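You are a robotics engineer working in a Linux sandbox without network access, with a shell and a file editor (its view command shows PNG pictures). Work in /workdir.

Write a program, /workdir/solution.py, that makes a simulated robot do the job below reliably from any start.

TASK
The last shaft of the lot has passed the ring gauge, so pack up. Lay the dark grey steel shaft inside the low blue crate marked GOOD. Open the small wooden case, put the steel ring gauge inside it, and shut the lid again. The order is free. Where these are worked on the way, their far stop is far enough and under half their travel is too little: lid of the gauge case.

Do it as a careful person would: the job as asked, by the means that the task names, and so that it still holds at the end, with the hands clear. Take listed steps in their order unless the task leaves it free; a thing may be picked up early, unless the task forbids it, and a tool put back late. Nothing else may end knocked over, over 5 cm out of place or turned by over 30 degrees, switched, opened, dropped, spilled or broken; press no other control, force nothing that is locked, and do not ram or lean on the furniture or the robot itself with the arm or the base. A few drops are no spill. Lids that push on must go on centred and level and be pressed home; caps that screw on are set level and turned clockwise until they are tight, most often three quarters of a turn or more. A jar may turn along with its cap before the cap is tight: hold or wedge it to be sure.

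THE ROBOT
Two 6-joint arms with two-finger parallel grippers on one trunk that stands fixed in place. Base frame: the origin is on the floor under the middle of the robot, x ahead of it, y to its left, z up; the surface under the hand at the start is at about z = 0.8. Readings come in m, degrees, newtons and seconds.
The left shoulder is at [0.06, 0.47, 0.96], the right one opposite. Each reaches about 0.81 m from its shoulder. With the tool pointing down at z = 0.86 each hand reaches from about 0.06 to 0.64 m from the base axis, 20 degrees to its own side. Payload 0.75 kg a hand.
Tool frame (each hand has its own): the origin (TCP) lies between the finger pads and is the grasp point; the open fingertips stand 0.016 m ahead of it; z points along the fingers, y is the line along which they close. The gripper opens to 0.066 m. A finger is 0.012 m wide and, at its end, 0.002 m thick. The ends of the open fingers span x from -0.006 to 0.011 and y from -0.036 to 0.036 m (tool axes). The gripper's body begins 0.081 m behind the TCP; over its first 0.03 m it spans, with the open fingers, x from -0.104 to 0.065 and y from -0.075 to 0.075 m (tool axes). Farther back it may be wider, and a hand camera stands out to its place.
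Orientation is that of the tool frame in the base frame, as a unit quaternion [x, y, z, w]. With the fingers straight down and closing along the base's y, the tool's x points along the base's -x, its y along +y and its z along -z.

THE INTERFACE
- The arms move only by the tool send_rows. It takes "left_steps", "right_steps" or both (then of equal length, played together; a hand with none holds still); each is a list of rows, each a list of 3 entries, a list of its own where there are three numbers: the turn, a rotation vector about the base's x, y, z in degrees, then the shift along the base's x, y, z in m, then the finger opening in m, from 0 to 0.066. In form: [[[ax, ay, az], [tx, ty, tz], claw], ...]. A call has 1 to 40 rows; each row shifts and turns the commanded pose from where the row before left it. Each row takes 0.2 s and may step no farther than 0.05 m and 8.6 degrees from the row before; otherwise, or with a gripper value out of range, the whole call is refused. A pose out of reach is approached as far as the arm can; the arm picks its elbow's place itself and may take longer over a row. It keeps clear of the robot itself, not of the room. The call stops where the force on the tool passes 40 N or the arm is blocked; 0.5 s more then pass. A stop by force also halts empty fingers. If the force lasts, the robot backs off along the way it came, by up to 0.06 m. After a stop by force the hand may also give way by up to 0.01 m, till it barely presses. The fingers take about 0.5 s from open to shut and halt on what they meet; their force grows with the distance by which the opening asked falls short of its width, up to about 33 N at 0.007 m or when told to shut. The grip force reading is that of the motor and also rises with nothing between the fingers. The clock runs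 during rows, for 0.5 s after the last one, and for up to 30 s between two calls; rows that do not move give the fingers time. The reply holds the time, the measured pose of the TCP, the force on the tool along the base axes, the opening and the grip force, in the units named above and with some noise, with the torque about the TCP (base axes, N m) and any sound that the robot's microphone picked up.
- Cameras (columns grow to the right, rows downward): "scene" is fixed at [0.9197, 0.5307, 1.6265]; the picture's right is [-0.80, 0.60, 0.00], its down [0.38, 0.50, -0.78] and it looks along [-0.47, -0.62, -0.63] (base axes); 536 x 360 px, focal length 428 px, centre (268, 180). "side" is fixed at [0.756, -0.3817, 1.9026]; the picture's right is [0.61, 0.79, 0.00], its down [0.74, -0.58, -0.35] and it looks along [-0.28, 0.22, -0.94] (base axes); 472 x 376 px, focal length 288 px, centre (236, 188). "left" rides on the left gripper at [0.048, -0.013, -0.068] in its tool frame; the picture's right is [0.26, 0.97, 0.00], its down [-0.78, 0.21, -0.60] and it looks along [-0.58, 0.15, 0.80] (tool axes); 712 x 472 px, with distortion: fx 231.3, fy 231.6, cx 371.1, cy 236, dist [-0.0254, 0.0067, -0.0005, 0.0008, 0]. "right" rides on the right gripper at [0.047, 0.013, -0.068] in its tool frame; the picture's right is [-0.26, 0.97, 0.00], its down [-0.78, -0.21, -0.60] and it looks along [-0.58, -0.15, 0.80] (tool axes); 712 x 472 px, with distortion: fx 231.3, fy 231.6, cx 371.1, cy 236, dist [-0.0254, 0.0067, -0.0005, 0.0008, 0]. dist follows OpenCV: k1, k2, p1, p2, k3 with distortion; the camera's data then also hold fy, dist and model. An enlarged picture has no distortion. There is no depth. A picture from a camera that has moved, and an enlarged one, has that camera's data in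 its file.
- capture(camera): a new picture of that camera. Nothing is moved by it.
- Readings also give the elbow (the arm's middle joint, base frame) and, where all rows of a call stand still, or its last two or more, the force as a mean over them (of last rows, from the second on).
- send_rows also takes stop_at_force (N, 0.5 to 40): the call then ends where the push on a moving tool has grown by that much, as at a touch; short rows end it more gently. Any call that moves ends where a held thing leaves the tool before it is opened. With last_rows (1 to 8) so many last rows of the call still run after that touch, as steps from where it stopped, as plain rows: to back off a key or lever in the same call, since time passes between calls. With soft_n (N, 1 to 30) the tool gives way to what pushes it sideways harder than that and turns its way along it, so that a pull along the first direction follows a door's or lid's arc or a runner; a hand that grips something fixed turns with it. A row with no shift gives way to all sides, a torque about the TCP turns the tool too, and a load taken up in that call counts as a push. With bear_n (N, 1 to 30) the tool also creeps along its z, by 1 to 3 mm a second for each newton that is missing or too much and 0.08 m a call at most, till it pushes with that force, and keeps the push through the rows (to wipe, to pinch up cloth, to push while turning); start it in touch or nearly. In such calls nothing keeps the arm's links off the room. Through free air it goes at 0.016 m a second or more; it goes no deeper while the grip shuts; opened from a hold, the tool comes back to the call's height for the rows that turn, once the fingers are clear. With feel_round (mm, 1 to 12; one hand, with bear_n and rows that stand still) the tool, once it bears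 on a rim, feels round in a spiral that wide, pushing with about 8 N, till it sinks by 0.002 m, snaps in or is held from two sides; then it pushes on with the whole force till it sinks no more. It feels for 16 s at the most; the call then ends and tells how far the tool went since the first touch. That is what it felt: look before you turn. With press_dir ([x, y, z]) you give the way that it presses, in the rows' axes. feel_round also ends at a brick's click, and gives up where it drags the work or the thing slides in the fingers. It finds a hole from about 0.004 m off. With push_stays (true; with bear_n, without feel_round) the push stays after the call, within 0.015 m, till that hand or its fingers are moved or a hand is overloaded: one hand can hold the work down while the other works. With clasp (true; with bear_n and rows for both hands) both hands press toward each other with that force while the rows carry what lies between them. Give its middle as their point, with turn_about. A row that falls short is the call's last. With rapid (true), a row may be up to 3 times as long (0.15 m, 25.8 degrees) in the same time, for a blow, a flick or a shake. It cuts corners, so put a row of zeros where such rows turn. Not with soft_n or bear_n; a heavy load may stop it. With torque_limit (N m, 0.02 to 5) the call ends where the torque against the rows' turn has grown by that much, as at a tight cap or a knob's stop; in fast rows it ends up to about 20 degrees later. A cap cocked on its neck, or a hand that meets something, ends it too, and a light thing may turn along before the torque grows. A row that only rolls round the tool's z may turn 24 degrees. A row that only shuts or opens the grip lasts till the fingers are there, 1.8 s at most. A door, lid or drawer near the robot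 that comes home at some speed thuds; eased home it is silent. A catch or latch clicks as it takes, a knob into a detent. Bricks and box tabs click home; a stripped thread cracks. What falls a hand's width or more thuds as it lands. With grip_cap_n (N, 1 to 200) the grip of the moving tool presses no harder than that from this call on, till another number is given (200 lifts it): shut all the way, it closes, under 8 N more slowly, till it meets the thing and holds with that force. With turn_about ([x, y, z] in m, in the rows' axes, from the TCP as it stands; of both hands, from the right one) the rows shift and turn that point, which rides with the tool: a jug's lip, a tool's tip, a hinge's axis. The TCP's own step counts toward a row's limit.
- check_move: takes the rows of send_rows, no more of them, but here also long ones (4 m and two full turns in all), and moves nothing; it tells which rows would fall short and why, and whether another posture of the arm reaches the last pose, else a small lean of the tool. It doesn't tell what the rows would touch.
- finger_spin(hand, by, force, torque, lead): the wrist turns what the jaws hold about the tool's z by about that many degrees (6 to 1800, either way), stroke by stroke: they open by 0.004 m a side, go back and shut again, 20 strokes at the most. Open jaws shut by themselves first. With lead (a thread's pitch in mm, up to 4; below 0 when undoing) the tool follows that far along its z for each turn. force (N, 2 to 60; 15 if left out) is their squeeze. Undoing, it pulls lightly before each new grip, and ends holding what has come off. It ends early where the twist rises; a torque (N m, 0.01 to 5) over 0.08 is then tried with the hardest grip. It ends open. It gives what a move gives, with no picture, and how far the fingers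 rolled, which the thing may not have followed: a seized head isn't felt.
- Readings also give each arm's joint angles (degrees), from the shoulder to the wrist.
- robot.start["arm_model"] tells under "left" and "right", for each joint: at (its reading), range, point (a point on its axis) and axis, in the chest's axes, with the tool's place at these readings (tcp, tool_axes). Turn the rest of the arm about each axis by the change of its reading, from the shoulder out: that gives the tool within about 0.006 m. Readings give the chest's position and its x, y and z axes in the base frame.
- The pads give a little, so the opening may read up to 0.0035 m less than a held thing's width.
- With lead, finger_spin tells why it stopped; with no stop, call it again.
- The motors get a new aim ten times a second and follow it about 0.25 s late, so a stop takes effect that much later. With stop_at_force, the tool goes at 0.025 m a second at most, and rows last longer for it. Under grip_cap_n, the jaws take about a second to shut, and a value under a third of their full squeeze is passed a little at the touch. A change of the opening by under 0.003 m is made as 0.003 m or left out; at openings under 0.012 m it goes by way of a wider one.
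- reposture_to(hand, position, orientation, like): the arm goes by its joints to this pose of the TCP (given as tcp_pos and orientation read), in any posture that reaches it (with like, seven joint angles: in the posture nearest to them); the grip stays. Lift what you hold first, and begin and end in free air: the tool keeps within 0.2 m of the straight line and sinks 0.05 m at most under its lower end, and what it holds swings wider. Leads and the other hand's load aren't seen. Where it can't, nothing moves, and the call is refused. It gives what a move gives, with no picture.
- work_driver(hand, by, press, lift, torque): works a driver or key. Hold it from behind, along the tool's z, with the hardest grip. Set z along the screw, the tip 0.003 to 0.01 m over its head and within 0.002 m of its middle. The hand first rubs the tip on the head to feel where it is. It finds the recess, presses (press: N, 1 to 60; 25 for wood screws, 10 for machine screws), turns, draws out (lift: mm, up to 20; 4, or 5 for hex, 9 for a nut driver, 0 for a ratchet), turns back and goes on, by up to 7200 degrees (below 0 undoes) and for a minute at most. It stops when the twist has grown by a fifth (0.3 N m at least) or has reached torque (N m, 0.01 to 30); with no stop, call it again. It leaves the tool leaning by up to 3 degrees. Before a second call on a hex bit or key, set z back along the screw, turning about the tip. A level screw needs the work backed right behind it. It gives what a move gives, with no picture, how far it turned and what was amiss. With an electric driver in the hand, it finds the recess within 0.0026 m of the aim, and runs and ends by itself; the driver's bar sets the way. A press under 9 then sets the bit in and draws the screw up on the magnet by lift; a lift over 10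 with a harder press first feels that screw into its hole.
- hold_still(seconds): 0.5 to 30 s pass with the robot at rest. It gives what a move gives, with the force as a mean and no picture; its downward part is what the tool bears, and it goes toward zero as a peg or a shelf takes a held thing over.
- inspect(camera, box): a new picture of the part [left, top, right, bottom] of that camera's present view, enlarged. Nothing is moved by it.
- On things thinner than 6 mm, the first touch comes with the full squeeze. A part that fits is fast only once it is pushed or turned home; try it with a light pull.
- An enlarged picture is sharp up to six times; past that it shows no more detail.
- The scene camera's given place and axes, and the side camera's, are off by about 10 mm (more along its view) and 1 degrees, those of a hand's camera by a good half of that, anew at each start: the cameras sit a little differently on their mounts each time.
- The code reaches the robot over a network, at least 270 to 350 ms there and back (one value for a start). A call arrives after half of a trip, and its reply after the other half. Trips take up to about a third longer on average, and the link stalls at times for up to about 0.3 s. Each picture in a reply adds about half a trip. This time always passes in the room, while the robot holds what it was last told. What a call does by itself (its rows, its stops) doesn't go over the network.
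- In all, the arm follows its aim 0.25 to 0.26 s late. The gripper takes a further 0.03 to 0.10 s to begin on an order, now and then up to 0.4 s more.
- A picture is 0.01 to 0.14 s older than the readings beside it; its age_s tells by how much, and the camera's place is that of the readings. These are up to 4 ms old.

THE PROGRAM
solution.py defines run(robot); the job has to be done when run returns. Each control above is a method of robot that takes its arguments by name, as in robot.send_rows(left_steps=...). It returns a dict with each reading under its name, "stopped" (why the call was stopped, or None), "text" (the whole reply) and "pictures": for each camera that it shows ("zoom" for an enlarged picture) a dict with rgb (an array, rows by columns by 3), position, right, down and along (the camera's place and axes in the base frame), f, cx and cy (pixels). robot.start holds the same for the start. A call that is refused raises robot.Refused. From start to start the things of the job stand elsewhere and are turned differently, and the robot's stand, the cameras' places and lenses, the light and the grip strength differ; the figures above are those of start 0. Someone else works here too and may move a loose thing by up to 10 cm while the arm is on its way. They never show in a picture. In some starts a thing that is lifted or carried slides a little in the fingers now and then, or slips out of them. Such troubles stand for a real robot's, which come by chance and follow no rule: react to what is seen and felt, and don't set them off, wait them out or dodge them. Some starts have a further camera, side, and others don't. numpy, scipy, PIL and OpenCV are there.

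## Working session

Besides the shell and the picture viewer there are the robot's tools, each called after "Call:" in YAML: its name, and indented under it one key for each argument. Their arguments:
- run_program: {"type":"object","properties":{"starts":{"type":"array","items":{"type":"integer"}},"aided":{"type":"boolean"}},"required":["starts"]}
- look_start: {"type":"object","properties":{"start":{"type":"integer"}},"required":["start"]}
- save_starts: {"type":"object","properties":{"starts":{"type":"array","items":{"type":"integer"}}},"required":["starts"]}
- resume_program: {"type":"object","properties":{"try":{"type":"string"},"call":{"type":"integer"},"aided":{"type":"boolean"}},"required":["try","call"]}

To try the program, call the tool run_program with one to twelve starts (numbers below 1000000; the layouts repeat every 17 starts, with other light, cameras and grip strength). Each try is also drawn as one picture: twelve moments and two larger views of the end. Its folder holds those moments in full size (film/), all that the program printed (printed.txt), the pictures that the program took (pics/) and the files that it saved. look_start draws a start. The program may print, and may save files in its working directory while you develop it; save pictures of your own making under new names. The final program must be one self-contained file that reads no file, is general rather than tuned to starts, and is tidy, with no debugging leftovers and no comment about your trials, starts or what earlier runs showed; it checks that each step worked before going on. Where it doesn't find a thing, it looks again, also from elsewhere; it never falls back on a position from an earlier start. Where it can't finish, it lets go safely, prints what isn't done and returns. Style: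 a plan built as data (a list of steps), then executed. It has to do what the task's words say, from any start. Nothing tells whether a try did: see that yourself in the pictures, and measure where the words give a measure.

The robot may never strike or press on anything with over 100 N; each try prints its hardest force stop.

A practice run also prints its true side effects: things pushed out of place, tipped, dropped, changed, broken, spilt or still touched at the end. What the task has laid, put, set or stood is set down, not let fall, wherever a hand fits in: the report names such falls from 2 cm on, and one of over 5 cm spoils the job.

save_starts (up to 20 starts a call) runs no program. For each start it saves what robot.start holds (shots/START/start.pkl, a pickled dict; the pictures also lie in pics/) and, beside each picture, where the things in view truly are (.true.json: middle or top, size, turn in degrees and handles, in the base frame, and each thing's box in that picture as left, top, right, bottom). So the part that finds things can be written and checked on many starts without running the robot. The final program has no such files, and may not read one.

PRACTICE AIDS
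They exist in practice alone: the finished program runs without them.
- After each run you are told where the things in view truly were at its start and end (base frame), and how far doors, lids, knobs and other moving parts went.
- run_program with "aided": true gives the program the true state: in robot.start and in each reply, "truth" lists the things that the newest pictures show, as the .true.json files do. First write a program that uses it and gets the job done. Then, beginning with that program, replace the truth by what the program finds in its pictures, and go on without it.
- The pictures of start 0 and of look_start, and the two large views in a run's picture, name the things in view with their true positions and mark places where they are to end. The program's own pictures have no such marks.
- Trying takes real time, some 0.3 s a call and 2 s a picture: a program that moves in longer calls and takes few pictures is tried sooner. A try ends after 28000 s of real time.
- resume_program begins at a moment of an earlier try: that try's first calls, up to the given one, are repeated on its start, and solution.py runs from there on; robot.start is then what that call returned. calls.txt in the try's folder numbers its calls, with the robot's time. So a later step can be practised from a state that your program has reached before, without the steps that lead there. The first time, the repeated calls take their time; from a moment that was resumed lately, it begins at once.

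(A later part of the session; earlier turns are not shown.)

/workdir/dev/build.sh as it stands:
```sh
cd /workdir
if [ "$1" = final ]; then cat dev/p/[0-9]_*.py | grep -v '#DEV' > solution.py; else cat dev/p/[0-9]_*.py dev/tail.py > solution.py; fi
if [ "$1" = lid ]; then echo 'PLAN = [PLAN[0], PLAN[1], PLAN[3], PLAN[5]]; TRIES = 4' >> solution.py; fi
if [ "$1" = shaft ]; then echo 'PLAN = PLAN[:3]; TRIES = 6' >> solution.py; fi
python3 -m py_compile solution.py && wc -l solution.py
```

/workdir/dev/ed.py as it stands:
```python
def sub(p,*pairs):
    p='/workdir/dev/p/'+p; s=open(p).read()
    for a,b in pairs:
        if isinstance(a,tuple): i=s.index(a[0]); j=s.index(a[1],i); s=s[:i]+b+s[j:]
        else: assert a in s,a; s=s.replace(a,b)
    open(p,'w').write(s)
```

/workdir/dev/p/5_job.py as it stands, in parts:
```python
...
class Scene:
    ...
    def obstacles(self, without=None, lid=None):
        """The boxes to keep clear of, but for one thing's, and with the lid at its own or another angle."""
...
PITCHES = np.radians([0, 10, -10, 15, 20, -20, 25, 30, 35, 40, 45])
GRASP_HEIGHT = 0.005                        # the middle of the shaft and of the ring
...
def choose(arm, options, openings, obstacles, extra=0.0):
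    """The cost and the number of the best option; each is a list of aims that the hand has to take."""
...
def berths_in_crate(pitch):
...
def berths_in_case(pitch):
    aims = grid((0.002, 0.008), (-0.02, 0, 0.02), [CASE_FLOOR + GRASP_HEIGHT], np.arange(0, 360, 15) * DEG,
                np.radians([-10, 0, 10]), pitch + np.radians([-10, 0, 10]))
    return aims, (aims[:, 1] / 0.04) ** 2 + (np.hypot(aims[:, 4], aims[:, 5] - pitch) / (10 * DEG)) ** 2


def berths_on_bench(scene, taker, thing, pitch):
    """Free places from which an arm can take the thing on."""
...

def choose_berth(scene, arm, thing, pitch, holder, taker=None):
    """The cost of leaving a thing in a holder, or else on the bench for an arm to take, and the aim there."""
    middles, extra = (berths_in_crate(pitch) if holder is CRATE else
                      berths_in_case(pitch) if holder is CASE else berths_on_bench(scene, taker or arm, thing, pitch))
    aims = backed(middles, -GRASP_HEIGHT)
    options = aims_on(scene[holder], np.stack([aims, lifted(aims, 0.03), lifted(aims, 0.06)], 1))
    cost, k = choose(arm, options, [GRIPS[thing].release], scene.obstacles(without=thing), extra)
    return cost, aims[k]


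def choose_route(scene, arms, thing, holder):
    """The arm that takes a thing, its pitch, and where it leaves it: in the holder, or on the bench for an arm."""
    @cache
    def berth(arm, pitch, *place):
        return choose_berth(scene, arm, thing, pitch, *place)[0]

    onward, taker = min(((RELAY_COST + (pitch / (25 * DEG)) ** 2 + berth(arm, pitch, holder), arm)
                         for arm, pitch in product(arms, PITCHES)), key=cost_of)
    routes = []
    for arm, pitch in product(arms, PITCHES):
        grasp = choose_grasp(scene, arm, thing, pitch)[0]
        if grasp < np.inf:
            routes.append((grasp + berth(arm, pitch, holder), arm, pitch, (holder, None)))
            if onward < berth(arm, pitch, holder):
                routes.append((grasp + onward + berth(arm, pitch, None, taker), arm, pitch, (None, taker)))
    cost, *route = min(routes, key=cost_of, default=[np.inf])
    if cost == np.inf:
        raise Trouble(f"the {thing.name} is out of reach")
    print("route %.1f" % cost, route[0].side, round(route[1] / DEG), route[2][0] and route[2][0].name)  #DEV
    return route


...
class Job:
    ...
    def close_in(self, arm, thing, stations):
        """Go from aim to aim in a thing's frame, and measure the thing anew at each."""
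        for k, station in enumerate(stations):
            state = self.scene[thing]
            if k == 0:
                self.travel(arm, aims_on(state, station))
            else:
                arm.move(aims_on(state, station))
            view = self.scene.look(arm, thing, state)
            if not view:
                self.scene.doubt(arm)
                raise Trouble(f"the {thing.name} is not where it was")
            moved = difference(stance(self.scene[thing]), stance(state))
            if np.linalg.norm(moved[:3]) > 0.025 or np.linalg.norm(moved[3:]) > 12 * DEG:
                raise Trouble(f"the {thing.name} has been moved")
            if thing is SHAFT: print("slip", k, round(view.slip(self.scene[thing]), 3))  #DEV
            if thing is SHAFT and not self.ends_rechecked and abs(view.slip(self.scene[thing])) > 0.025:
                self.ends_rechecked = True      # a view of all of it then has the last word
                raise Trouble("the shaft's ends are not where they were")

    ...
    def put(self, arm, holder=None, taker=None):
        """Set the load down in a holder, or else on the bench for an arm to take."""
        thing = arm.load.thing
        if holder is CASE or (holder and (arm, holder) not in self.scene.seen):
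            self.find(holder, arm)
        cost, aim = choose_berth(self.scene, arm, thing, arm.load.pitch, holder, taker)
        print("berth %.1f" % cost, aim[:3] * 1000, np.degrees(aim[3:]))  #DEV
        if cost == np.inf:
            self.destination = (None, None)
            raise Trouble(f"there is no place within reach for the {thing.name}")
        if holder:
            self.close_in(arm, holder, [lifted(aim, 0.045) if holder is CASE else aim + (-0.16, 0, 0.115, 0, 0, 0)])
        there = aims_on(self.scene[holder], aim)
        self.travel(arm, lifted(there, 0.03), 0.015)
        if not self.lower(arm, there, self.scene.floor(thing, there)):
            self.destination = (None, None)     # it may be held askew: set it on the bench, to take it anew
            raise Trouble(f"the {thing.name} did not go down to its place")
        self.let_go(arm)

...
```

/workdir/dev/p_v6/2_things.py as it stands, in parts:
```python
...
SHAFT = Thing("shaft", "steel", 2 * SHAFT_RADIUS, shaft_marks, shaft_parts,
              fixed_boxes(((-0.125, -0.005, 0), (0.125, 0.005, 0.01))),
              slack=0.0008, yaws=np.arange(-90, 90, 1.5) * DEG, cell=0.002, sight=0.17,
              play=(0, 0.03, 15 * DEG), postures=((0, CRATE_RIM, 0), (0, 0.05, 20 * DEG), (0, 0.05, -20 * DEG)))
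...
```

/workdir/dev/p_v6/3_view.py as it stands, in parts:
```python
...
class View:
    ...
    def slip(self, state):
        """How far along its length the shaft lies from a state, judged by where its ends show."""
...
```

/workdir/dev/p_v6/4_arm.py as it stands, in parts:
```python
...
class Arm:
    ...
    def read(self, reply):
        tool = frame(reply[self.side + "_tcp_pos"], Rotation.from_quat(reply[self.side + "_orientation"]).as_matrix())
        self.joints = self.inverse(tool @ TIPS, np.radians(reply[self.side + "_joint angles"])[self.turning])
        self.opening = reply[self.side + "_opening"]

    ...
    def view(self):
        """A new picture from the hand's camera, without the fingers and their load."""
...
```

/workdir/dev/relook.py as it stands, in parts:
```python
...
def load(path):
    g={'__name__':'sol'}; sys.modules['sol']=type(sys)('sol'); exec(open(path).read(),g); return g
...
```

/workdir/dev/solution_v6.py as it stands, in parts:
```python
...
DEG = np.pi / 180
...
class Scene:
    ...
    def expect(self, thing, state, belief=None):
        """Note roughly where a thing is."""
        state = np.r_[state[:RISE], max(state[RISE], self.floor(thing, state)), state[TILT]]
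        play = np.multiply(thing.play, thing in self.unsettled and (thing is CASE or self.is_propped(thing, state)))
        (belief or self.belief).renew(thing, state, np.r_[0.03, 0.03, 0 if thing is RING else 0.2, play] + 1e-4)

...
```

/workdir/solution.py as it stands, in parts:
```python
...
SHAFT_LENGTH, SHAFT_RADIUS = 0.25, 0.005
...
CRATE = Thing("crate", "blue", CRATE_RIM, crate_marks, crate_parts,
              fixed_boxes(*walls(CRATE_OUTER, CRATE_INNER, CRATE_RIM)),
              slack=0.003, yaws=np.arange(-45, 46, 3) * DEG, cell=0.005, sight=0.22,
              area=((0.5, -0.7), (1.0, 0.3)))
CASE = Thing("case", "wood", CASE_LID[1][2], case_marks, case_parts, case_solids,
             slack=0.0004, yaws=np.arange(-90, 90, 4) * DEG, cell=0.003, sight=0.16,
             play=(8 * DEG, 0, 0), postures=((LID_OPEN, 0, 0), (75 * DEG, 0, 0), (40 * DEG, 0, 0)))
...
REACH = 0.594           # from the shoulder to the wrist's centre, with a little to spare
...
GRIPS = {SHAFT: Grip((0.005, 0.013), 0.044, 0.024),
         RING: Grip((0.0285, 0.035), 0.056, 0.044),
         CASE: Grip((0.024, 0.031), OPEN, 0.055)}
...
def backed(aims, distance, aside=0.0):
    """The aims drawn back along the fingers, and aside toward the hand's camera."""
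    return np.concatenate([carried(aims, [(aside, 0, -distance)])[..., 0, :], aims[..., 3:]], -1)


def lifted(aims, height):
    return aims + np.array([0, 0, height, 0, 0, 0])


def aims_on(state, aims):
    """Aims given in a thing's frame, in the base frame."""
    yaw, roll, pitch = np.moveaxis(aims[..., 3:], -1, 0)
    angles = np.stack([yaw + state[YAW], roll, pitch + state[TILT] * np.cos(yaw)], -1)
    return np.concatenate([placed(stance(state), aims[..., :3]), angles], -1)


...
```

```bash
cd /workdir; cat > /tmp/e.py <<'F'
exec(open('/workdir/dev/ed.py').read())
sub('5_job.py',('''            if thing is SHAFT and not self.ends_rechecked and abs(view.slip(self.scene[thing])) > 0.025:
                self.ends_rechecked = True      # a view of all of it then has the last word
''','''            leeway = 0.025 + 0.015 * k          # from nearer, its far end is seen at a flatter angle
            if thing is SHAFT and not self.ends_rechecked and abs(view.slip(self.scene[thing])) > leeway:
                self.ends_rechecked = True      # a view of all of it then has the last word
'''))
F
python3 /tmp/e.py; bash dev/build.sh; sed -n 1,45p dev/tail.py | cut -c1-220
```

```text
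1545 solution.py


# ================= development only
import sys, pickle, os, traceback, time
np.set_printoptions(precision=1, suppress=True, linewidth=200)
TRUTH = {}; REC = None; KEEP = []
NAMES = {"shaft": "dark steel shaft", "ring gauge": "10 mm GO ring gauge", "case": "wooden gauge case", "crate": "crate for good shafts"}
class Rec:
    def __init__(s, r):
        s.r, s.start, s.Refused, s.log, s.n, s.last = r, r.start, r.Refused, [], 0, r.start
        s.note(r.start)
    def note(s, rep):
        done = set()
        for t in rep.get("truth", []):
            old = TRUTH.setdefault(t["name"], {})
            if t["name"] in NAMES.values() and t["name"] not in done:
                done.add(t["name"]); b = np.array(t.get("centre") or t.get("top")); n = t["name"][-10:]
                side = next((k for k in ("left", "right") if k + "_tcp_pos" in rep and rep[k + "_opening"] < 0.033 and rep[k + "_grasp_force"] > 15 and "c" not in t["name"] and np.linalg.norm(b - rep[k + "_tcp_pos"]) < 0
                if side:
                    rel = Rotation.from_quat(rep[side + "_orientation"]).inv().apply(b - rep[side + "_tcp_pos"]) * 1000
                    if old.get("rel") is None or np.linalg.norm(rel - old["rel"]) > 3: print("   INHAND", n, rel, "at", b * 1000, t.get("foot_top_z"), "t", rep.get("time_s")); old["rel"] = rel
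                    old["pos"] = b
                elif "time_s" in rep:
                    if old.get("pos") is not None and np.linalg.norm((b - old["pos"])[:2 if "crate" in t["name"] else 3]) > 0.004: print("   MOVED", n, old["pos"] * 1000, "->", b * 1000, "yaw", old.get("yaw"), t.get("yaw
                    old.setdefault("pos", b); old["rel"] = None
            old.update(t)
    def __getattr__(s, name):
        def call(**kw):
            rep = getattr(s.r, name)(**kw); s.note(rep); s.log.append((name, kw, rep))
            if name != "capture":
                s.last = rep
                for l in rep["text"].split("\n"):
                    if "short" in l or "sound" in l: print("   !", l[:200])
            else: s.n += 1
            return rep
        return call
_follow, _measure, _grip, _run, _search, _cal, _send = Arm.follow, Scene.measure, Arm.grip, run, search, Arm.calibrate, Arm.send
def lidtruth(s):
    t = TRUTH.get(NAMES["case"])
    return "case %s %s lid %s" % (np.array(t["centre"]) * 1000, t["yaw"], TRUTH.get("lid of the gauge case", {}).get("now")) if t and 0.024 < s.opening < 0.0295 and not s.load and s.claw == 0 else ""
def fa(a): return "[%.0f %.0f %.0f | %.0f %.0f %.0f]" % (*(a[:3] * 1000), *np.degrees(a[3:]))
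_rows = Arm.rows_between
def rows_between(s, a, b):
    j = np.degrees(b)
    if j[4] < 5 or abs(j[3]) > 105 or abs(j[5]) > 168: print("   WRIST", s.side, j[3:])
```

Call:
run_program:
  starts: [40014,40031,40048]
  aided: true

```text
start 40014: the program ran to its end; ended at 267 s after 107 calls; force stops 0; side effects: none; picture: runs/043_start40014/film.png
truly, at the start (base frame, m): dark steel shaft middle [0.344, -0.127, 0.805], turned -179.0 degrees; crate for good shafts top [0.797, -0.198, 0.814], turned 91.0 degrees; lid of the gauge case middle [0.336, 0.191, 0.824], turned to -0.0 degrees (shut 0.0, open 105.0); 10 mm GO ring gauge middle [0.46, 0.009, 0.805], turned -56.0 degrees; gauge case top [0.335, 0.191, 0.806], turned 66.0 degrees; wooden gauge case middle [0.335, 0.191, 0.81], turned 66.0 degrees; dial arm middle [0.588, 0.116, 0.925], turned to -0.0 degrees (shut 0.0, open 100.0); dial plunger middle [0.575, 0.12, 0.874], slid to -0.0 (shut 0.0, open 0.008); steel shaft middle [0.622, -0.2, 0.819], turned 91.0 degrees; steel shaft middle [0.632, -0.2, 0.819], turned 91.0 degrees
truly, at the end (base frame, m): dark steel shaft middle [0.77, -0.221, 0.819], turned -139.0 degrees; crate for good shafts top [0.797, -0.198, 0.814], turned 91.0 degrees; lid of the gauge case middle [0.335, 0.197, 0.824], turned to -0.0 degrees (shut 0.0, open 105.0); 10 mm GO ring gauge middle [0.336, 0.197, 0.811], turned 160.0 degrees; gauge case top [0.335, 0.197, 0.806], turned 67.0 degrees; wooden gauge case middle [0.335, 0.197, 0.81], turned 67.0 degrees; reject crate middle [0.62, -0.54, 0.837], turned -90.0 degrees; steel shaft middle [0.651, 0.544, 0.805], turned 180.0 degrees; steel shaft middle [0.647, 0.575, 0.805], turned 180.0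 degrees; dial arm middle [0.588, 0.116, 0.925], turned to -0.0 degrees (shut 0.0, open 100.0); steel shaft middle [0.66, 0.554, 0.805], turned 180.0 degrees; steel shaft middle [0.622, -0.2, 0.819], turned 91.0 degrees; red-marked steel shaft middle [0.662, 0.565, 0.805], turned 180.0 degrees; steel shaft middle [0.648, 0.595, 0.805], turned 180.0 degrees; steel shaft middle [0.632, -0.2, 0.819], turned 91.0 degrees; steel shaft middle [0.647, 0.606, 0.805], turned 180.0 degrees
truly, parts that move: lid of the gauge case turns from 0 (shut) to 105 (open) degrees: -0 at the start, -0 to 105 on the way, -0 at the end; dial arm turns from 0 (shut) to 100 (open) degrees: -0 at the start, -0 to -0 on the way, -0 at the end; dial plunger slides from 0 (shut) to 8 (open) mm: -0 at the start, -0 to -0 on the way, -0 at the end; right bench drawer slides from 0 (shut) to 340 (open) mm: 0 at the start, 0 to 0 on the way, 0 at the end; digital scale tare button slides from 0 (shut) to 2 (open) mm: -0 at the start, -0 to -0 on the way, -0 at the end; sliding jaw of the caliper slides from 0 (shut) to 130 (open) mm: 20 at the start, 20 to 20 on the way, 20 at the end; dial needle turns from 0 (shut) to 576 (open) degrees: -0.1 at the start, -0.1 to -0.1 on the way, -0.1 at the end

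start 40031: the program ran to its end; ended at 260 s after 107 calls; force stops 0; side effects: none; picture: runs/043_start40031/film.png
truly, at the start (base frame, m): dark steel shaft middle [0.344, -0.127, 0.805], turned -179.0 degrees; crate for good shafts top [0.797, -0.198, 0.814], turned 91.0 degrees; lid of the gauge case middle [0.336, 0.191, 0.824], turned to -0.0 degrees (shut 0.0, open 105.0); 10 mm GO ring gauge middle [0.46, 0.009, 0.805], turned -56.0 degrees; gauge case top [0.335, 0.191, 0.806], turned 66.0 degrees; wooden gauge case middle [0.335, 0.191, 0.81], turned 66.0 degrees; dial arm middle [0.588, 0.116, 0.925], turned to -0.0 degrees (shut 0.0, open 100.0); dial plunger middle [0.575, 0.12, 0.874], slid to -0.0 (shut 0.0, open 0.008); steel shaft middle [0.622, -0.2, 0.819], turned 91.0 degrees; steel shaft middle [0.632, -0.2, 0.819], turned 91.0 degrees
truly, at the end (base frame, m): dark steel shaft middle [0.77, -0.213, 0.819], turned -139.0 degrees; crate for good shafts top [0.797, -0.198, 0.814], turned 91.0 degrees; lid of the gauge case middle [0.334, 0.194, 0.824], turned to -0.0 degrees (shut 0.0, open 105.0); 10 mm GO ring gauge middle [0.337, 0.193, 0.811], turned 159.0 degrees; gauge case top [0.333, 0.195, 0.806], turned 67.0 degrees; wooden gauge case middle [0.333, 0.195, 0.81], turned 67.0 degrees; reject crate middle [0.62, -0.54, 0.837], turned -90.0 degrees; dial needle middle [0.564, 0.12, 0.931], turned to -0.1 degrees (shut 0.0, open 576.0); steel shaft middle [0.651, 0.544, 0.805], turned 180.0 degrees; dial arm middle [0.588, 0.116, 0.925], turned to -0.0 degrees (shut 0.0, open 100.0); steel shaft middle [0.647, 0.575, 0.805], turned 180.0 degrees; dial plunger middle [0.575, 0.12, 0.874], slid to -0.0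 (shut 0.0, open 0.008); steel shaft middle [0.66, 0.554, 0.805], turned 180.0 degrees; steel shaft middle [0.622, -0.2, 0.819], turned 91.0 degrees; red-marked steel shaft middle [0.662, 0.565, 0.805], turned 180.0 degrees; steel shaft middle [0.648, 0.595, 0.805], turned 180.0 degrees
truly, parts that move: lid of the gauge case turns from 0 (shut) to 105 (open) degrees: -0 at the start, -0 to 105 on the way, -0 at the end; dial arm turns from 0 (shut) to 100 (open) degrees: -0 at the start, -0 to -0 on the way, -0 at the end; dial plunger slides from 0 (shut) to 8 (open) mm: -0 at the start, -0 to -0 on the way, -0 at the end; right bench drawer slides from 0 (shut) to 340 (open) mm: 0 at the start, 0 to 0 on the way, 0 at the end; dial needle turns from 0 (shut) to 576 (open) degrees: -0.1 at the start, -0.1 to -0.1 on the way, -0.1 at the end; digital scale tare button slides from 0 (shut) to 2 (open) mm: -0 at the start, -0 to -0 on the way, -0 at the end; sliding jaw of the caliper slides from 0 (shut) to 130 (open) mm: 20 at the start, 20 to 20 on the way, 20 at the end

start 40048: the program ran to its end; ended at 287 s after 116 calls; force stops 1, the hardest at 40 N; side effects: none; picture: runs/043_start40048/film.png
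truly, at the start (base frame, m): dark steel shaft middle [0.344, -0.127, 0.805], turned -179.0 degrees; crate for good shafts top [0.797, -0.198, 0.814], turned 91.0 degrees; lid of the gauge case middle [0.336, 0.191, 0.824], turned to -0.0 degrees (shut 0.0, open 105.0); 10 mm GO ring gauge middle [0.46, 0.009, 0.805], turned -56.0 degrees; gauge case top [0.335, 0.191, 0.806], turned 66.0 degrees; dial needle middle [0.564, 0.12, 0.931], turned to -0.1 degrees (shut 0.0, open 576.0); wooden gauge case middle [0.335, 0.191, 0.81], turned 66.0 degrees; dial arm middle [0.588, 0.116, 0.925], turned to -0.0 degrees (shut 0.0, open 100.0); dial plunger middle [0.575, 0.12, 0.874], slid to -0.0 (shut 0.0, open 0.008); steel shaft middle [0.622, -0.2, 0.819], turned 91.0 degrees; steel shaft middle [0.632, -0.2, 0.819], turned 91.0 degrees; steel shaft middle [0.642, -0.2, 0.819], turned 91.0 degrees
truly, at the end (base frame, m): dark steel shaft middle [0.768, -0.219, 0.819], turned -139.0 degrees; crate for good shafts top [0.797, -0.198, 0.814], turned 91.0 degrees; lid of the gauge case middle [0.333, 0.19, 0.824], turned to -0.0 degrees (shut 0.0, open 105.0); 10 mm GO ring gauge middle [0.338, 0.188, 0.811], turned 165.0 degrees; gauge case top [0.333, 0.19, 0.806], turned 65.0 degrees; wooden gauge case middle [0.333, 0.19, 0.81], turned 65.0 degrees; reject crate middle [0.62, -0.54, 0.837], turned -90.0 degrees; dial needle middle [0.564, 0.12, 0.931], turned to -0.1 degrees (shut 0.0, open 576.0); steel shaft middle [0.651, 0.544, 0.805], turned -180.0 degrees; dial arm middle [0.588, 0.116, 0.925], turned to -0.0 degrees (shut 0.0, open 100.0); steel shaft middle [0.647, 0.575, 0.805], turned 180.0 degrees; steel shaft middle [0.659, 0.554, 0.805], turned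 -180.0 degrees; steel shaft middle [0.622, -0.2, 0.819], turned 91.0 degrees; red-marked steel shaft middle [0.662, 0.565, 0.805], turned -180.0 degrees; steel shaft middle [0.648, 0.596, 0.805], turned -180.0 degrees; steel shaft middle [0.632, -0.2, 0.819], turned 91.0 degrees
truly, parts that move: lid of the gauge case turns from 0 (shut) to 105 (open) degrees: -0 at the start, -0 to 105 on the way, -0 at the end; dial needle turns from 0 (shut) to 576 (open) degrees: -0.1 at the start, -0.1 to -0.1 on the way, -0.1 at the end; dial arm turns from 0 (shut) to 100 (open) degrees: -0 at the start, -0 to -0 on the way, -0 at the end; dial plunger slides from 0 (shut) to 8 (open) mm: -0 at the start, -0 to -0 on the way, -0 at the end; digital scale tare button slides from 0 (shut) to 2 (open) mm: -0 at the start, -0 to -0 on the way, -0 at the end; sliding jaw of the caliper slides from 0 (shut) to 130 (open) mm: 20 at the start, 20 to 20 on the way, 20 at the end; right bench drawer slides from 0 (shut) to 340 (open) mm: 0 at the start, 0 to 0 on the way, 0 at the end
lay the shaft in the crate: the right hand did not get there (stopped in row 2 (right hand): the force on the tool passed its limit at 40 N (the readings are from after the stop); the commanded pose is now the measured one)
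```

```bash
cd /workdir; grep -n -B22 -A22 "did not get there" runs/043_start40048/out.txt | cut -c1-200
```

```text
35-M#6_2 r shaft free 0.93 at [ 342.3 -127.6] yaw 0.3 off [-1.7 -0.6] -0.7 dz 0.2 so 0.92
36-route 19.0 right 45 crate
37-grasp 3.6 [ 0.  0. 45.]
38-  grip r (0.044,) op 44.1 gf 0.1 F [-10 -12  -5] [350 -125 976 | 108 -0 1] 
39-  t62 c12 r -> [312 -129 837 | 0 0 45] e [ 0.6  2.3 -2.7] F [0 4 6] op 44.1   
40-M#7_1 r shaft stay 1.00 at [ 346.3 -128.2] yaw 0.8 off [ 2.3 -1.2] -0.2 dz 1.1 so 0.97
41-slip 0 0.01
42-  t65 c14 r -> [336 -128 816 | 1 0 45] e [ 2.7 -2.7 -0.6] F [-2  2  6] op 44.1   
43-M#8_1 r shaft stay 0.97 at [ 346.6 -127.6] yaw 0.8 off [ 2.6 -0.6] -0.2 dz -0.3 so 0.99
44-slip 1 0.015
45-  t67 c16 r -> [350 -128 818 | 1 0 45] e [ 0.9 -0.1 -1.9] F [ -5 -11   5] op 44.1   
46-  t68 c17 r -> [350 -128 800 | 1 0 45] e [-0.9  1.5  2.3] F [ -5 -14   9] op 44.1 G  
47-  t70 c18 r -> [350 -128 796 | 1 0 45] e [-0.3  2.5  6.3] F [-11 -15  19] op 44.8 G  
48-   INHAND teel shaft [ 0.6  8.2 13.4] at [ 344. -124.  805.] [0.8, 0.81] t 71.5
49-  grip r (0,) op 9.1 gf 30.2 F [-2 -1  5] [350 -125 802 | 1 0 46] 
50-  t73 c20 r -> [350 -125 832 | 1 0 46] e [-0.7 -4.  -8.2] F [ -1  -2 -11] op 9.1   
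51-berth 16.1 [-31.5 -18.7  15.7] [ 40. -20.  45.]
52-   INHAND teel shaft [ 3.4  5.6 17.2] at [ 603. -220.  929.] [0.922, 0.937] t 79.5
53-  t80 c21 r -> [610 -225 931 | 40 -20 45] e [-1.6  1.1 -4.4] F [-17  -7  -2] op 9.1   
54-M#9_1 r crate stay 0.92 at [ 801.6 -205.5] yaw 0.5 off [ 4.6 -7.5] -0.5 dz -0.4 so 0.96
55-  t86 c23 r -> [770 -224 846 | 40 -20 45] e [ 2.2 -3.8 -5.6] F [9 2 4] op 9.1   
56-  t87 c24 r -> [770 -224 834 | 40 -20 45] e [ -3.4   3.1 -11.2] F [19  6  0] op 9.1   STOP stopped in row 2 (right hand): the force on the tool passed its limit at 40 N (the reading
57:lay the shaft in the crate: the right hand did not get there (stopped in row 2 (right hand): the force on the tool passed its limit at 40 N (the readings are from after the stop); the commanded pos
58-  t89 c25 r -> [767 -221 843 | 41 -20 44] e [1.  0.2 2.2] F [ -7  -2 -10] op 9.1   
59-   INHAND teel shaft [ 5.1  0.6 16.8] at [ 607. -267.  973.] [0.917, 1.029] t 93.3
60-  t93 c26 r -> [607 -275 959 | 20 0 20] e [ 5.3  0.9 10.2] F [26 10  2] op 9.1   
61-M#10_1 r crate free 0.98 at [ 800.9 -206.6] yaw 0.5 off [ 3.9 -8.6] -0.5 dz 0.3 so 0.99
62-  search crate 0.40 [ 797. -216.] 0 0
63-M#10_2 r crate free 0.98 at [ 801.4 -208.8] yaw 0.3 off [  4.4 -10.8] -0.7 dz 0.3 so 0.99
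64-berth 15.8 [-31.5 -18.7  15.7] [ 40. -20.  45.]
65-   INHAND teel shaft [ 3.6  6.2 17.4] at [ 602. -224.  937.] [0.931, 0.944] t 99.4
66-  t99 c28 r -> [610 -227 931 | 40 -20 45] e [-1.8 -1.9  3.8] F [4 2 6] op 9.1   
67-M#11_1 r crate stay 0.93 at [ 800.9 -206. ] yaw 0.6 off [ 3.9 -8. ] -0.4 dz -0.4 so 0.95
68-  t106 c30 r -> [770 -225 846 | 41 -20 45] e [ 0.3 -1.  -5.5] F [9 3 4] op 9.1   
69-  t107 c31 r -> [770 -225 834 | 41 -20 45] e [-1.9  3.  -0.2] F [8 2 4] op 9.1   
70-  t109 c32 r -> [770 -225 816 | 41 -20 45] e [ 0.4 -2.9 -0.3] F [-8 -3  5] op 9.1 G  
71-  t110 c33 r -> [770 -225 812 | 41 -20 45] e [ 1.2 -2.   3.7] F [27  9 -1] op 9.1 G  STOP stopped in row 2 (right hand): the force on the tool changed by as much as was asked; the 
72-  grip r (0.024,) op 23.9 gf 0.2 F [11  4 -4] [772 -229 818 | 40 -20 46] 
73-  t113 c35 r -> [772 -229 868 | 40 -20 46] e [ 2.  -0.1  3.6] F [-6 -2 -8] op 23.9   
74-  t117 c36 r -> [599 -290 925 | 18 0 16] e [1.2 0.3 7.7] F [25  9  2] op 23.9   
75-  grip r (0.066,) op 65.7 gf 0.1 F [18  5  3] [600 -290 932 | 18 -1 17] 
76-M#12_1 r shaft free 1.00 at [ 774.8 -227. ] yaw 39.8 off [ 6.8 -8. ] -1.2 dz 1.2 so 1.00
77-  search shaft 0.97 [ 773. -227.] 40 0
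78-M#12_2 r shaft free 1.00 at [ 774.6 -226. ] yaw 39.9 off [ 6.6 -7. ] -1.1 dz 1.2 so 1.00
79-  t122 c39 r -> [607 -276 959 | 20 0 20] e [-0.9  1.2  0.2] F [25  9  4] op 65.7   
```

```bash
cd /workdir; cat > dev/t_reach3.py <<'F'
import sys,pickle,numpy as np
g={'__name__':'sol'}; sys.modules['sol']=type(sys)('sol'); exec(open('/workdir/dev/solution_v6.py').read(),g)
class R: start=pickle.load(open('/workdir/shots/600/start.pkl','rb'))
job=g['Job'](R); sc=job.scene
print('y\\x ',[0.78,0.80,0.82,0.84,0.86])
for y in (-0.42,-0.32,-0.2,-0.12):
    row=[]
    for x in (0.78,0.80,0.82,0.84,0.86):
        sc.expect(g['CRATE'],np.array([x,y,0,0,0,0.]))
        c=min((g['choose_berth'](sc,job.arms[1],g['SHAFT'],p,g['CRATE'])[0],round(np.degrees(p))) for p in g['PITCHES'][[6,8,9,10]])
        row.append('%.0f@%d'%c)
    print(y,row)
F
time python3 dev/t_reach3.py; python3 - <<'F'
import glob,json
s=set()
for f in glob.glob('/workdir/shots/*/pics/*scene*.true.json')+glob.glob('/workdir/shots/*/*scene*.true.json'):
    d=json.load(open(f)); d=d if isinstance(d,list) else d.get('things',[])
    for t in d:
        if t['name']=='crate for good shafts' and 'top' in t: s.add((tuple(round(v,3) for v in t['top'][:2]),round(t['yaw'])))
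print(sorted(s))
F
```

```text
y\x  [0.78, 0.8, 0.82, 0.84, 0.86]
-0.42 ['5@40', '8@40', '12@40', '18@40', 'inf@25']
-0.32 ['6@45', '9@40', '14@45', '21@45', 'inf@25']
-0.2 ['11@45', '16@45', 'inf@25', 'inf@25', 'inf@25']
-0.12 ['21@45', 'inf@25', 'inf@25', 'inf@25', 'inf@25']
[((0.73, -0.37), -90), ((0.73, -0.32), -90), ((0.73, -0.27), -90), ((0.741, -0.258), 86), ((0.78, -0.37), -90), ((0.78, -0.32), -90), ((0.78, -0.27), -90), ((0.783, -0.318), 88), ((0.797, -0.198), 91)]
real	1m13.655s
user	1m9.683s
sys	0m1.448s
```

```bash
cd /workdir; cat > dev/t_reach4.py <<'F'
import sys,pickle,numpy as np
g={'__name__':'sol'}; sys.modules['sol']=type(sys)('sol'); exec(open('/workdir/dev/solution_v6.py').read(),g)
class R: start=pickle.load(open('/workdir/shots/600/start.pkl','rb'))
job=g['Job'](R); sc=job.scene; base=g['berths_in_crate']; DEG=g['DEG']
def variant(lean,drop):
    def f(p):
        a,e=base(p); return a+(0,0,drop,0,0,lean*DEG),e
    g['berths_in_crate']=f
for lean,drop in eval(sys.argv[1]):
    variant(lean,drop); out=[]
    for y in (-0.32,-0.2):
        row=[]
        for x in (0.80,0.82,0.84,0.86,0.88):
            sc.expect(g['CRATE'],np.array([x,y,0,0,0,0.]))
            c,aim=g['choose_berth'](sc,job.arms[1],g['SHAFT'],45*DEG,g['CRATE'])
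            row.append('%4.0f'%c)
        out.append(' '.join(row))
    print(lean,drop,' | '.join(out),flush=True)
F
(python3 dev/t_reach4.py "[(0,0),(0,0.015),(5,0),(5,0.015),(10,0.005)]" > /tmp/a.txt &  python3 dev/t_reach4.py "[(10,0.015),(15,0.015),(10,0.03),(15,0.03),(20,0.035)]" > /tmp/b.txt; wait); cat /tmp/a.txt /tmp/b.txt
```

```text
0 0    9   14   21  inf  inf |   16  inf  inf  inf  inf
0 0.015    8   12   18  inf  inf |   15   25  inf  inf  inf
5 0   10   15   23  inf  inf |   16  inf  inf  inf  inf
5 0.015    8   12   18  inf  inf |   14   21  inf  inf  inf
10 0.005   10   15   23  inf  inf |   17   28  inf  inf  inf
10 0.015    9   13   20   30  inf |   15   22  inf  inf  inf
15 0.015   10   14   19   29  inf |   17   24  inf  inf  inf
10 0.03    8   11   16   25  inf |   13   18   29  inf  inf
15 0.03    9   12   17   26  inf |   13   19   30  inf  inf
20 0.035   10   13   17   25  inf |   15   20   30  inf  inf
```

```bash
cd /workdir; cat > /tmp/e.py <<'F'
exec(open('/workdir/dev/ed.py').read())
sub('5_job.py',(('''def choose_berth(''','''def choose_route('''),'''def choose_berth(scene, arm, thing, pitch, holder, taker=None):
    """The cost of leaving a thing in a holder, or else on the bench for an arm to take, and the aim there.

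    If the crate is too far off for that, the hand leans on, so that only the shaft's near end comes down."""
    middles, extra = (berths_in_crate(pitch) if holder is CRATE else
                      berths_in_case(pitch) if holder is CASE else berths_on_bench(scene, taker or arm, thing, pitch))
    for rise in (0, 0.015, 0.03) if holder is CRATE and pitch == PITCHES.max() else (0,):
        aims = backed(middles + (0, 0, rise, 0, 0, 2 * rise / SHAFT_LENGTH), -GRASP_HEIGHT)
        options = aims_on(scene[holder], np.stack([aims, lifted(aims, 0.03), lifted(aims, 0.06)], 1))
        cost, k = choose(arm, options, [GRIPS[thing].release], scene.obstacles(without=thing), extra + 1000 * rise)
        if cost < np.inf:
            break
    return cost, aims[k]


'''))
F
python3 /tmp/e.py; cat > dev/inject3.py <<'F'

_berth = choose_berth
def choose_berth(scene, arm, thing, pitch, holder, taker=None):
    global REACH
    key = int(round(arm.robot.start["pictures"]["scene"]["position"][0] * 1e4))
    old = REACH
    if holder is CRATE: REACH -= SHORT[key % len(SHORT)]
    try: return _berth(scene, arm, thing, pitch, holder, taker)
    finally: REACH = old
F
bash dev/build.sh shaft; cat dev/inject3.py >> solution.py; echo 'SHORT = [0.02, 0.032]' >> solution.py
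```

```text
1551 solution.py
```

Call:
run_program:
  starts: [40014,40031,40048,40065]
  aided: true

```text
start 40014: the program ran to its end; ended at 245 s after 62 calls; force stops 0; side effects: dark steel shaft was let fall 2 cm into its place; picture: runs/044_start40014/film.png
truly, at the start (base frame, m): dark steel shaft middle [0.344, -0.127, 0.805], turned -179.0 degrees; crate for good shafts top [0.797, -0.198, 0.814], turned 91.0 degrees; lid of the gauge case middle [0.336, 0.191, 0.824], turned to -0.0 degrees (shut 0.0, open 105.0); 10 mm GO ring gauge middle [0.46, 0.009, 0.805], turned -56.0 degrees; gauge case top [0.335, 0.191, 0.806], turned 66.0 degrees; wooden gauge case middle [0.335, 0.191, 0.81], turned 66.0 degrees; dial arm middle [0.588, 0.116, 0.925], turned to -0.0 degrees (shut 0.0, open 100.0); dial plunger middle [0.575, 0.12, 0.874], slid to -0.0 (shut 0.0, open 0.008); steel shaft middle [0.622, -0.2, 0.819], turned 91.0 degrees; steel shaft middle [0.632, -0.2, 0.819], turned 91.0 degrees
truly, at the end (base frame, m): dark steel shaft middle [0.763, -0.226, 0.819], turned -140.0 degrees; crate for good shafts top [0.797, -0.198, 0.814], turned 91.0 degrees; lid of the gauge case middle [0.336, 0.191, 0.824], turned to -0.0 degrees (shut 0.0, open 105.0); 10 mm GO ring gauge middle [0.46, 0.009, 0.805], turned -56.0 degrees; gauge case top [0.335, 0.191, 0.806], turned 66.0 degrees; steel shaft middle [0.622, -0.2, 0.819], turned 91.0 degrees; steel shaft middle [0.632, -0.2, 0.819], turned 91.0 degrees; steel shaft middle [0.642, -0.2, 0.819], turned 91.0 degrees; crate for good shafts middle [0.797, -0.198, 0.837], turned 91.0 degrees; wooden gauge case middle [0.335, 0.191, 0.81], turned 66.0 degrees;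 reject crate middle [0.62, -0.54, 0.837], turned -90.0 degrees; dial arm middle [0.588, 0.116, 0.925], turned to -0.0 degrees (shut 0.0, open 100.0); steel shaft middle [0.651, 0.544, 0.805], turned 180.0 degrees; steel shaft middle [0.647, 0.575, 0.805], turned 180.0 degrees; steel shaft middle [0.66, 0.554, 0.805], turned 180.0 degrees; red-marked steel shaft middle [0.662, 0.565, 0.805], turned 180.0 degrees
truly, parts that move: lid of the gauge case turns from 0 (shut) to 105 (open) degrees: -0 at the start, -0 to -0 on the way, -0 at the end; dial arm turns from 0 (shut) to 100 (open) degrees: -0 at the start, -0 to -0 on the way, -0 at the end; dial plunger slides from 0 (shut) to 8 (open) mm: -0 at the start, -0 to -0 on the way, -0 at the end; right bench drawer slides from 0 (shut) to 340 (open) mm: 0 at the start, 0 to 0 on the way, 0 at the end; digital scale tare button slides from 0 (shut) to 2 (open) mm: -0 at the start, -0 to -0 on the way, -0 at the end
lay the shaft in the crate: it found no way there; nothing moved
lay the shaft in the crate: it found no way there; nothing moved
lay the shaft in the crate: it found no way there; nothing moved

start 40031: the program ran to its end; ended at 106 s after 32 calls; force stops 0; side effects: none; picture: runs/044_start40031/film.png
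truly, at the start (base frame, m): dark steel shaft middle [0.344, -0.127, 0.805], turned -179.0 degrees; crate for good shafts top [0.797, -0.198, 0.814], turned 91.0 degrees; lid of the gauge case middle [0.336, 0.191, 0.824], turned to -0.0 degrees (shut 0.0, open 105.0); 10 mm GO ring gauge middle [0.46, 0.009, 0.805], turned -56.0 degrees; gauge case top [0.335, 0.191, 0.806], turned 66.0 degrees; wooden gauge case middle [0.335, 0.191, 0.81], turned 66.0 degrees; dial arm middle [0.588, 0.116, 0.925], turned to -0.0 degrees (shut 0.0, open 100.0); dial plunger middle [0.575, 0.12, 0.874], slid to -0.0 (shut 0.0, open 0.008); steel shaft middle [0.622, -0.2, 0.819], turned 91.0 degrees; steel shaft middle [0.632, -0.2, 0.819], turned 91.0 degrees
truly, at the end (base frame, m): dark steel shaft middle [0.769, -0.224, 0.819], turned -142.0 degrees; crate for good shafts top [0.797, -0.198, 0.814], turned 91.0 degrees; lid of the gauge case middle [0.336, 0.191, 0.824], turned to -0.0 degrees (shut 0.0, open 105.0); 10 mm GO ring gauge middle [0.46, 0.009, 0.805], turned -56.0 degrees; gauge case top [0.335, 0.191, 0.806], turned 66.0 degrees; steel shaft middle [0.622, -0.2, 0.819], turned 91.0 degrees; steel shaft middle [0.632, -0.2, 0.819], turned 91.0 degrees; steel shaft middle [0.642, -0.2, 0.819], turned 91.0 degrees; crate for good shafts middle [0.797, -0.198, 0.837], turned 91.0 degrees; wooden gauge case middle [0.335, 0.191, 0.81], turned 66.0 degrees; reject crate middle [0.62, -0.54, 0.837], turned -90.0 degrees; dial arm middle [0.588, 0.116, 0.925], turned to -0.0 degrees (shut 0.0, open 100.0); steel shaft middle [0.651, 0.544, 0.805], turned 180.0 degrees; steel shaft middle [0.647, 0.575, 0.805], turned 180.0 degrees; steel shaft middle [0.66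, 0.554, 0.805], turned 180.0 degrees; digital scale tare button middle [0.804, -0.595, 0.819], slid to -0.0 (shut 0.0, open 0.002)
truly, parts that move: lid of the gauge case turns from 0 (shut) to 105 (open) degrees: -0 at the start, -0 to -0 on the way, -0 at the end; dial arm turns from 0 (shut) to 100 (open) degrees: -0 at the start, -0 to -0 on the way, -0 at the end; dial plunger slides from 0 (shut) to 8 (open) mm: -0 at the start, -0 to -0 on the way, -0 at the end; right bench drawer slides from 0 (shut) to 340 (open) mm: 0 at the start, 0 to 0 on the way, 0 at the end; digital scale tare button slides from 0 (shut) to 2 (open) mm: -0 at the start, -0 to -0 on the way, -0 at the end

start 40048: the program ran to its end; ended at 273 s after 62 calls; force stops 1, the hardest at 48 N; side effects: dark steel shaft was let fall 2 cm into its place; picture: runs/044_start40048/film.png
truly, at the start (base frame, m): dark steel shaft middle [0.344, -0.127, 0.805], turned -179.0 degrees; crate for good shafts top [0.797, -0.198, 0.814], turned 91.0 degrees; lid of the gauge case middle [0.336, 0.191, 0.824], turned to -0.0 degrees (shut 0.0, open 105.0); 10 mm GO ring gauge middle [0.46, 0.009, 0.805], turned -56.0 degrees; gauge case top [0.335, 0.191, 0.806], turned 66.0 degrees; dial needle middle [0.564, 0.12, 0.931], turned to -0.1 degrees (shut 0.0, open 576.0); wooden gauge case middle [0.335, 0.191, 0.81], turned 66.0 degrees; dial arm middle [0.588, 0.116, 0.925], turned to -0.0 degrees (shut 0.0, open 100.0); dial plunger middle [0.575, 0.12, 0.874], slid to -0.0 (shut 0.0, open 0.008); steel shaft middle [0.622, -0.2, 0.819], turned 91.0 degrees; steel shaft middle [0.632, -0.2, 0.819], turned 91.0 degrees; steel shaft middle [0.642, -0.2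, 0.819], turned 91.0 degrees
truly, at the end (base frame, m): dark steel shaft middle [0.768, -0.226, 0.819], turned -141.0 degrees; crate for good shafts top [0.797, -0.198, 0.814], turned 91.0 degrees; lid of the gauge case middle [0.336, 0.191, 0.824], turned to -0.0 degrees (shut 0.0, open 105.0); 10 mm GO ring gauge middle [0.46, 0.009, 0.805], turned -56.0 degrees; gauge case top [0.335, 0.191, 0.806], turned 66.0 degrees; steel shaft middle [0.622, -0.2, 0.819], turned 91.0 degrees; steel shaft middle [0.632, -0.2, 0.819], turned 91.0 degrees; steel shaft middle [0.642, -0.2, 0.819], turned 91.0 degrees; crate for good shafts middle [0.797, -0.198, 0.837], turned 91.0 degrees; wooden gauge case middle [0.335, 0.191, 0.81], turned 66.0 degrees; reject crate middle [0.62, -0.54, 0.837], turned -90.0 degrees; dial arm middle [0.588, 0.116, 0.925], turned to -0.0 degrees (shut 0.0, open 100.0); steel shaft middle [0.651, 0.544, 0.805], turned -180.0 degrees; steel shaft middle [0.647, 0.575, 0.805], turned 180.0 degrees; steel shaft middle [0.659, 0.554, 0.805], turned -180.0 degrees; digital scale tare button middle [0.804, -0.595, 0.819], slid to -0.0 (shut 0.0, open 0.002)
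truly, parts that move: lid of the gauge case turns from 0 (shut) to 105 (open) degrees: -0 at the start, -0 to -0 on the way, -0 at the end; dial needle turns from 0 (shut) to 576 (open) degrees: -0.1 at the start, -0.1 to -0.1 on the way, -0.1 at the end; dial arm turns from 0 (shut) to 100 (open) degrees: -0 at the start, -0 to -0 on the way, -0 at the end; dial plunger slides from 0 (shut) to 8 (open) mm: -0 at the start, -0 to -0 on the way, -0 at the end; digital scale tare button slides from 0 (shut) to 2 (open) mm: -0 at the start, -0 to -0 on the way, -0 at the end
lay the shaft in the crate: it found no way there; nothing moved
lay the shaft in the crate: it found no way there; nothing moved
lay the shaft in the crate: it found no way there; nothing moved

start 40065: the program ran to its end; ended at 107 s after 32 calls; force stops 0; side effects: none; picture: runs/044_start40065/film.png
truly, at the start (base frame, m): dark steel shaft middle [0.344, -0.127, 0.805], turned -179.0 degrees; crate for good shafts top [0.797, -0.198, 0.814], turned 91.0 degrees; lid of the gauge case middle [0.336, 0.191, 0.824], turned to -0.0 degrees (shut 0.0, open 105.0); 10 mm GO ring gauge middle [0.46, 0.009, 0.805], turned -56.0 degrees; gauge case top [0.335, 0.191, 0.806], turned 66.0 degrees; wooden gauge case middle [0.335, 0.191, 0.81], turned 66.0 degrees; dial arm middle [0.588, 0.116, 0.925], turned to -0.0 degrees (shut 0.0, open 100.0); dial plunger middle [0.575, 0.12, 0.874], slid to -0.0 (shut 0.0, open 0.008); steel shaft middle [0.622, -0.2, 0.819], turned 91.0 degrees
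truly, at the end (base frame, m): dark steel shaft middle [0.769, -0.231, 0.819], turned -142.0 degrees; crate for good shafts top [0.797, -0.198, 0.814], turned 91.0 degrees; lid of the gauge case middle [0.336, 0.191, 0.824], turned to -0.0 degrees (shut 0.0, open 105.0); 10 mm GO ring gauge middle [0.46, 0.009, 0.805], turned -56.0 degrees; gauge case top [0.335, 0.191, 0.806], turned 66.0 degrees; steel shaft middle [0.622, -0.2, 0.819], turned 91.0 degrees; steel shaft middle [0.632, -0.2, 0.819], turned 91.0 degrees; steel shaft middle [0.642, -0.2, 0.819], turned 91.0 degrees; crate for good shafts middle [0.797, -0.198, 0.837], turned 91.0 degrees; reject crate middle [0.62, -0.54, 0.837], turned -90.0 degrees; wooden gauge case middle [0.335, 0.191, 0.81], turned 66.0 degrees; dial arm middle [0.588, 0.116, 0.925], turned to -0.0 degrees (shut 0.0, open 100.0); steel shaft middle [0.651, 0.544, 0.805], turned -180.0 degrees; steel shaft middle [0.647, 0.575, 0.805], turned 180.0 degrees; digital scale tare button middle [0.804, -0.595, 0.819], slid to -0.0 (shut 0.0, open 0.002); steel shaft middle [0.659, 0.554, 0.805], turned -180.0 degrees
truly, parts that move: lid of the gauge case turns from 0 (shut) to 105 (open) degrees: -0 at the start, -0 to -0 on the way, -0 at the end; dial arm turns from 0 (shut) to 100 (open) degrees: -0 at the start, -0 to -0 on the way, -0 at the end; dial plunger slides from 0 (shut) to 8 (open) mm: -0 at the start, -0 to -0 on the way, -0 at the end; right bench drawer slides from 0 (shut) to 340 (open) mm: 0 at the start, 0 to 0 on the way, 0 at the end; digital scale tare button slides from 0 (shut) to 2 (open) mm: -0 at the start, -0 to -0 on the way, -0 at the end
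```

```bash
cd /workdir; grep -A48 "^berth" runs/044_start40048/out.txt | cut -c1-170 | head -75; grep "^berth" runs/044_start*/out.txt
```

```text
berth 53.7 [-36.1 -28.1  46.5] [ 35.  -15.   58.8]
   WRIST right [-74.5   4.2  66.5]
   WRIST right [-73.2  -0.3  61.5]
   WRIST right [-81.7  -4.9  66.7]
   WRIST right [-81.7  -4.9  66.7]
   INHAND teel shaft [ 1.5  5.6 18.7] at [ 601. -229.  963.] [0.928, 0.997] t 82.7
  t83 c20 r -> [605 -235 961 | 35 -15 59] e [ 1.4 -0.3 -0.7] F [-13  -4   4] op 9.1   
M#9_1 r crate stay 0.95 at [ 801.4 -206. ] yaw 0.2 off [ 4.4 -8. ] -0.8 dz -0.1 so 1.00
   WRIST right [-89.   -5.6  74.3]
   WRIST right [-108.3   -6.7   93.1]
   WRIST right [-121.8   -8.2  106.3]
   WRIST right [-131.4  -10.1  115.5]
   WRIST right [-138.4  -12.3  122.3]
   WRIST right [-143.9  -14.9  127.6]
   WRIST right [-148.3  -17.8  132. ]
   WRIST right [-152.1  -21.2  135.8]
   WRIST right [-155.5  -25.5  139.3]
   WRIST right [-153.   -22.7  136.1]
   WRIST right [-150.2  -20.5  133.2]
   WRIST right [-147.   -18.5  129.8]
   WRIST right [-143.2  -16.7  125.8]
   WRIST right [-138.8  -15.1  121.2]
  t88 c22 r -> [765 -234 876 | 35 -15 59] e [-2.  -0.8 -7.3] F [6 0 3] op 9.1   
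   WRIST right [-133.9  -13.7  116.3]
  t90 c23 r -> [765 -234 860 | 35 -15 59] e [-1.8  3.4 -0.7] F [-17  -2   7] op 9.1   
   WRIST right [-129.2  -12.7  111.4]
  t91 c24 r -> [765 -234 846 | 35 -15 59] e [ 2.5 -3.2  0.8] F [-12  -2   5] op 9.1 G  
   WRIST right [-130.1  -13.1  112.5]
   MOVED teel shaft [ 764. -230.  851.] -> [ 768. -226.  819.] yaw -141.0 -141.0 t 92.6
  grip r (0.024,) op 23.9 gf 0.1 F [ 2  0 -2] [768 -237 848 | 35 -15 59] 
   WRIST right [-135.5  -14.6  118.2]
   WRIST right [-140.3  -16.   123.2]
   WRIST right [-144.4  -17.7  127.4]
  t94 c26 r -> [768 -237 898 | 35 -15 59] e [ 0.9 -0.3 -4.7] F [-2  0 -7] op 23.9   
   WRIST right [-148.1  -19.3  131.6]
   WRIST right [-151.2  -21.4  134.9]
   WRIST right [-153.8  -23.6  137.7]
   WRIST right [-156.1  -26.   140.2]
   WRIST right [-158.1  -28.6  142.4]
   WRIST right [-159.8  -31.5  144.4]
   WRIST right [-161.4  -34.6  146.2]
  t97 c27 r -> [769 -238 1013 | 35 -15 59] e [2.1 1.3 9.2] F [-13  -5  -8] op 23.9   
lay the shaft in the crate: it found no way there; nothing moved
   WRIST right [-161.8  -35.9  146.5]
  grip r (0.0439,) op 44.1 gf 0.1 F [22  5  6] [771 -236 1021 | 35 -15 59] 
   WRIST right [-163.   -39.2  148.2]
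   WRIST right [-164.1  -43.   149.6]
   WRIST right [-164.6  -44.7  150.2]
  t100 c29 r -> [771 -236 1071 | 35 -15 59] e [-6.7 -1.3 -1.4] F [ 6  2 -6] op 44.1   
runs/044_start40014/out.txt:berth 53.3 [-36.1 -28.1  46.5] [ 35.  -15.   58.8]
runs/044_start40031/out.txt:berth 35.2 [-31.2 -28.6  31.1] [ 35.  -20.   51.9]
runs/044_start40048/out.txt:berth 53.7 [-36.1 -28.1  46.5] [ 35.  -15.   58.8]
runs/044_start40065/out.txt:berth 34.6 [-31.2 -28.6  31.1] [ 35.  -20.   51.9]
```

```bash
cd /workdir; cat > /tmp/e.py <<'F'
exec(open('/workdir/dev/ed.py').read())
sub('5_job.py',('''            self.close_in(arm, holder, [lifted(aim, 0.045) if holder is CASE else aim + (-0.16, 0, 0.115, 0, 0, 0)])
''','''            in_front = np.r_[aim[:5] + (-0.16, 0, 0.115, 0, 0), arm.load.pitch]
            self.close_in(arm, holder, [lifted(aim, 0.045) if holder is CASE else in_front])
'''))
F
python3 /tmp/e.py; bash dev/build.sh shaft; cat dev/inject3.py >> solution.py; echo 'SHORT = [0.02, 0.032]' >> solution.py
```

```text
1552 solution.py
```

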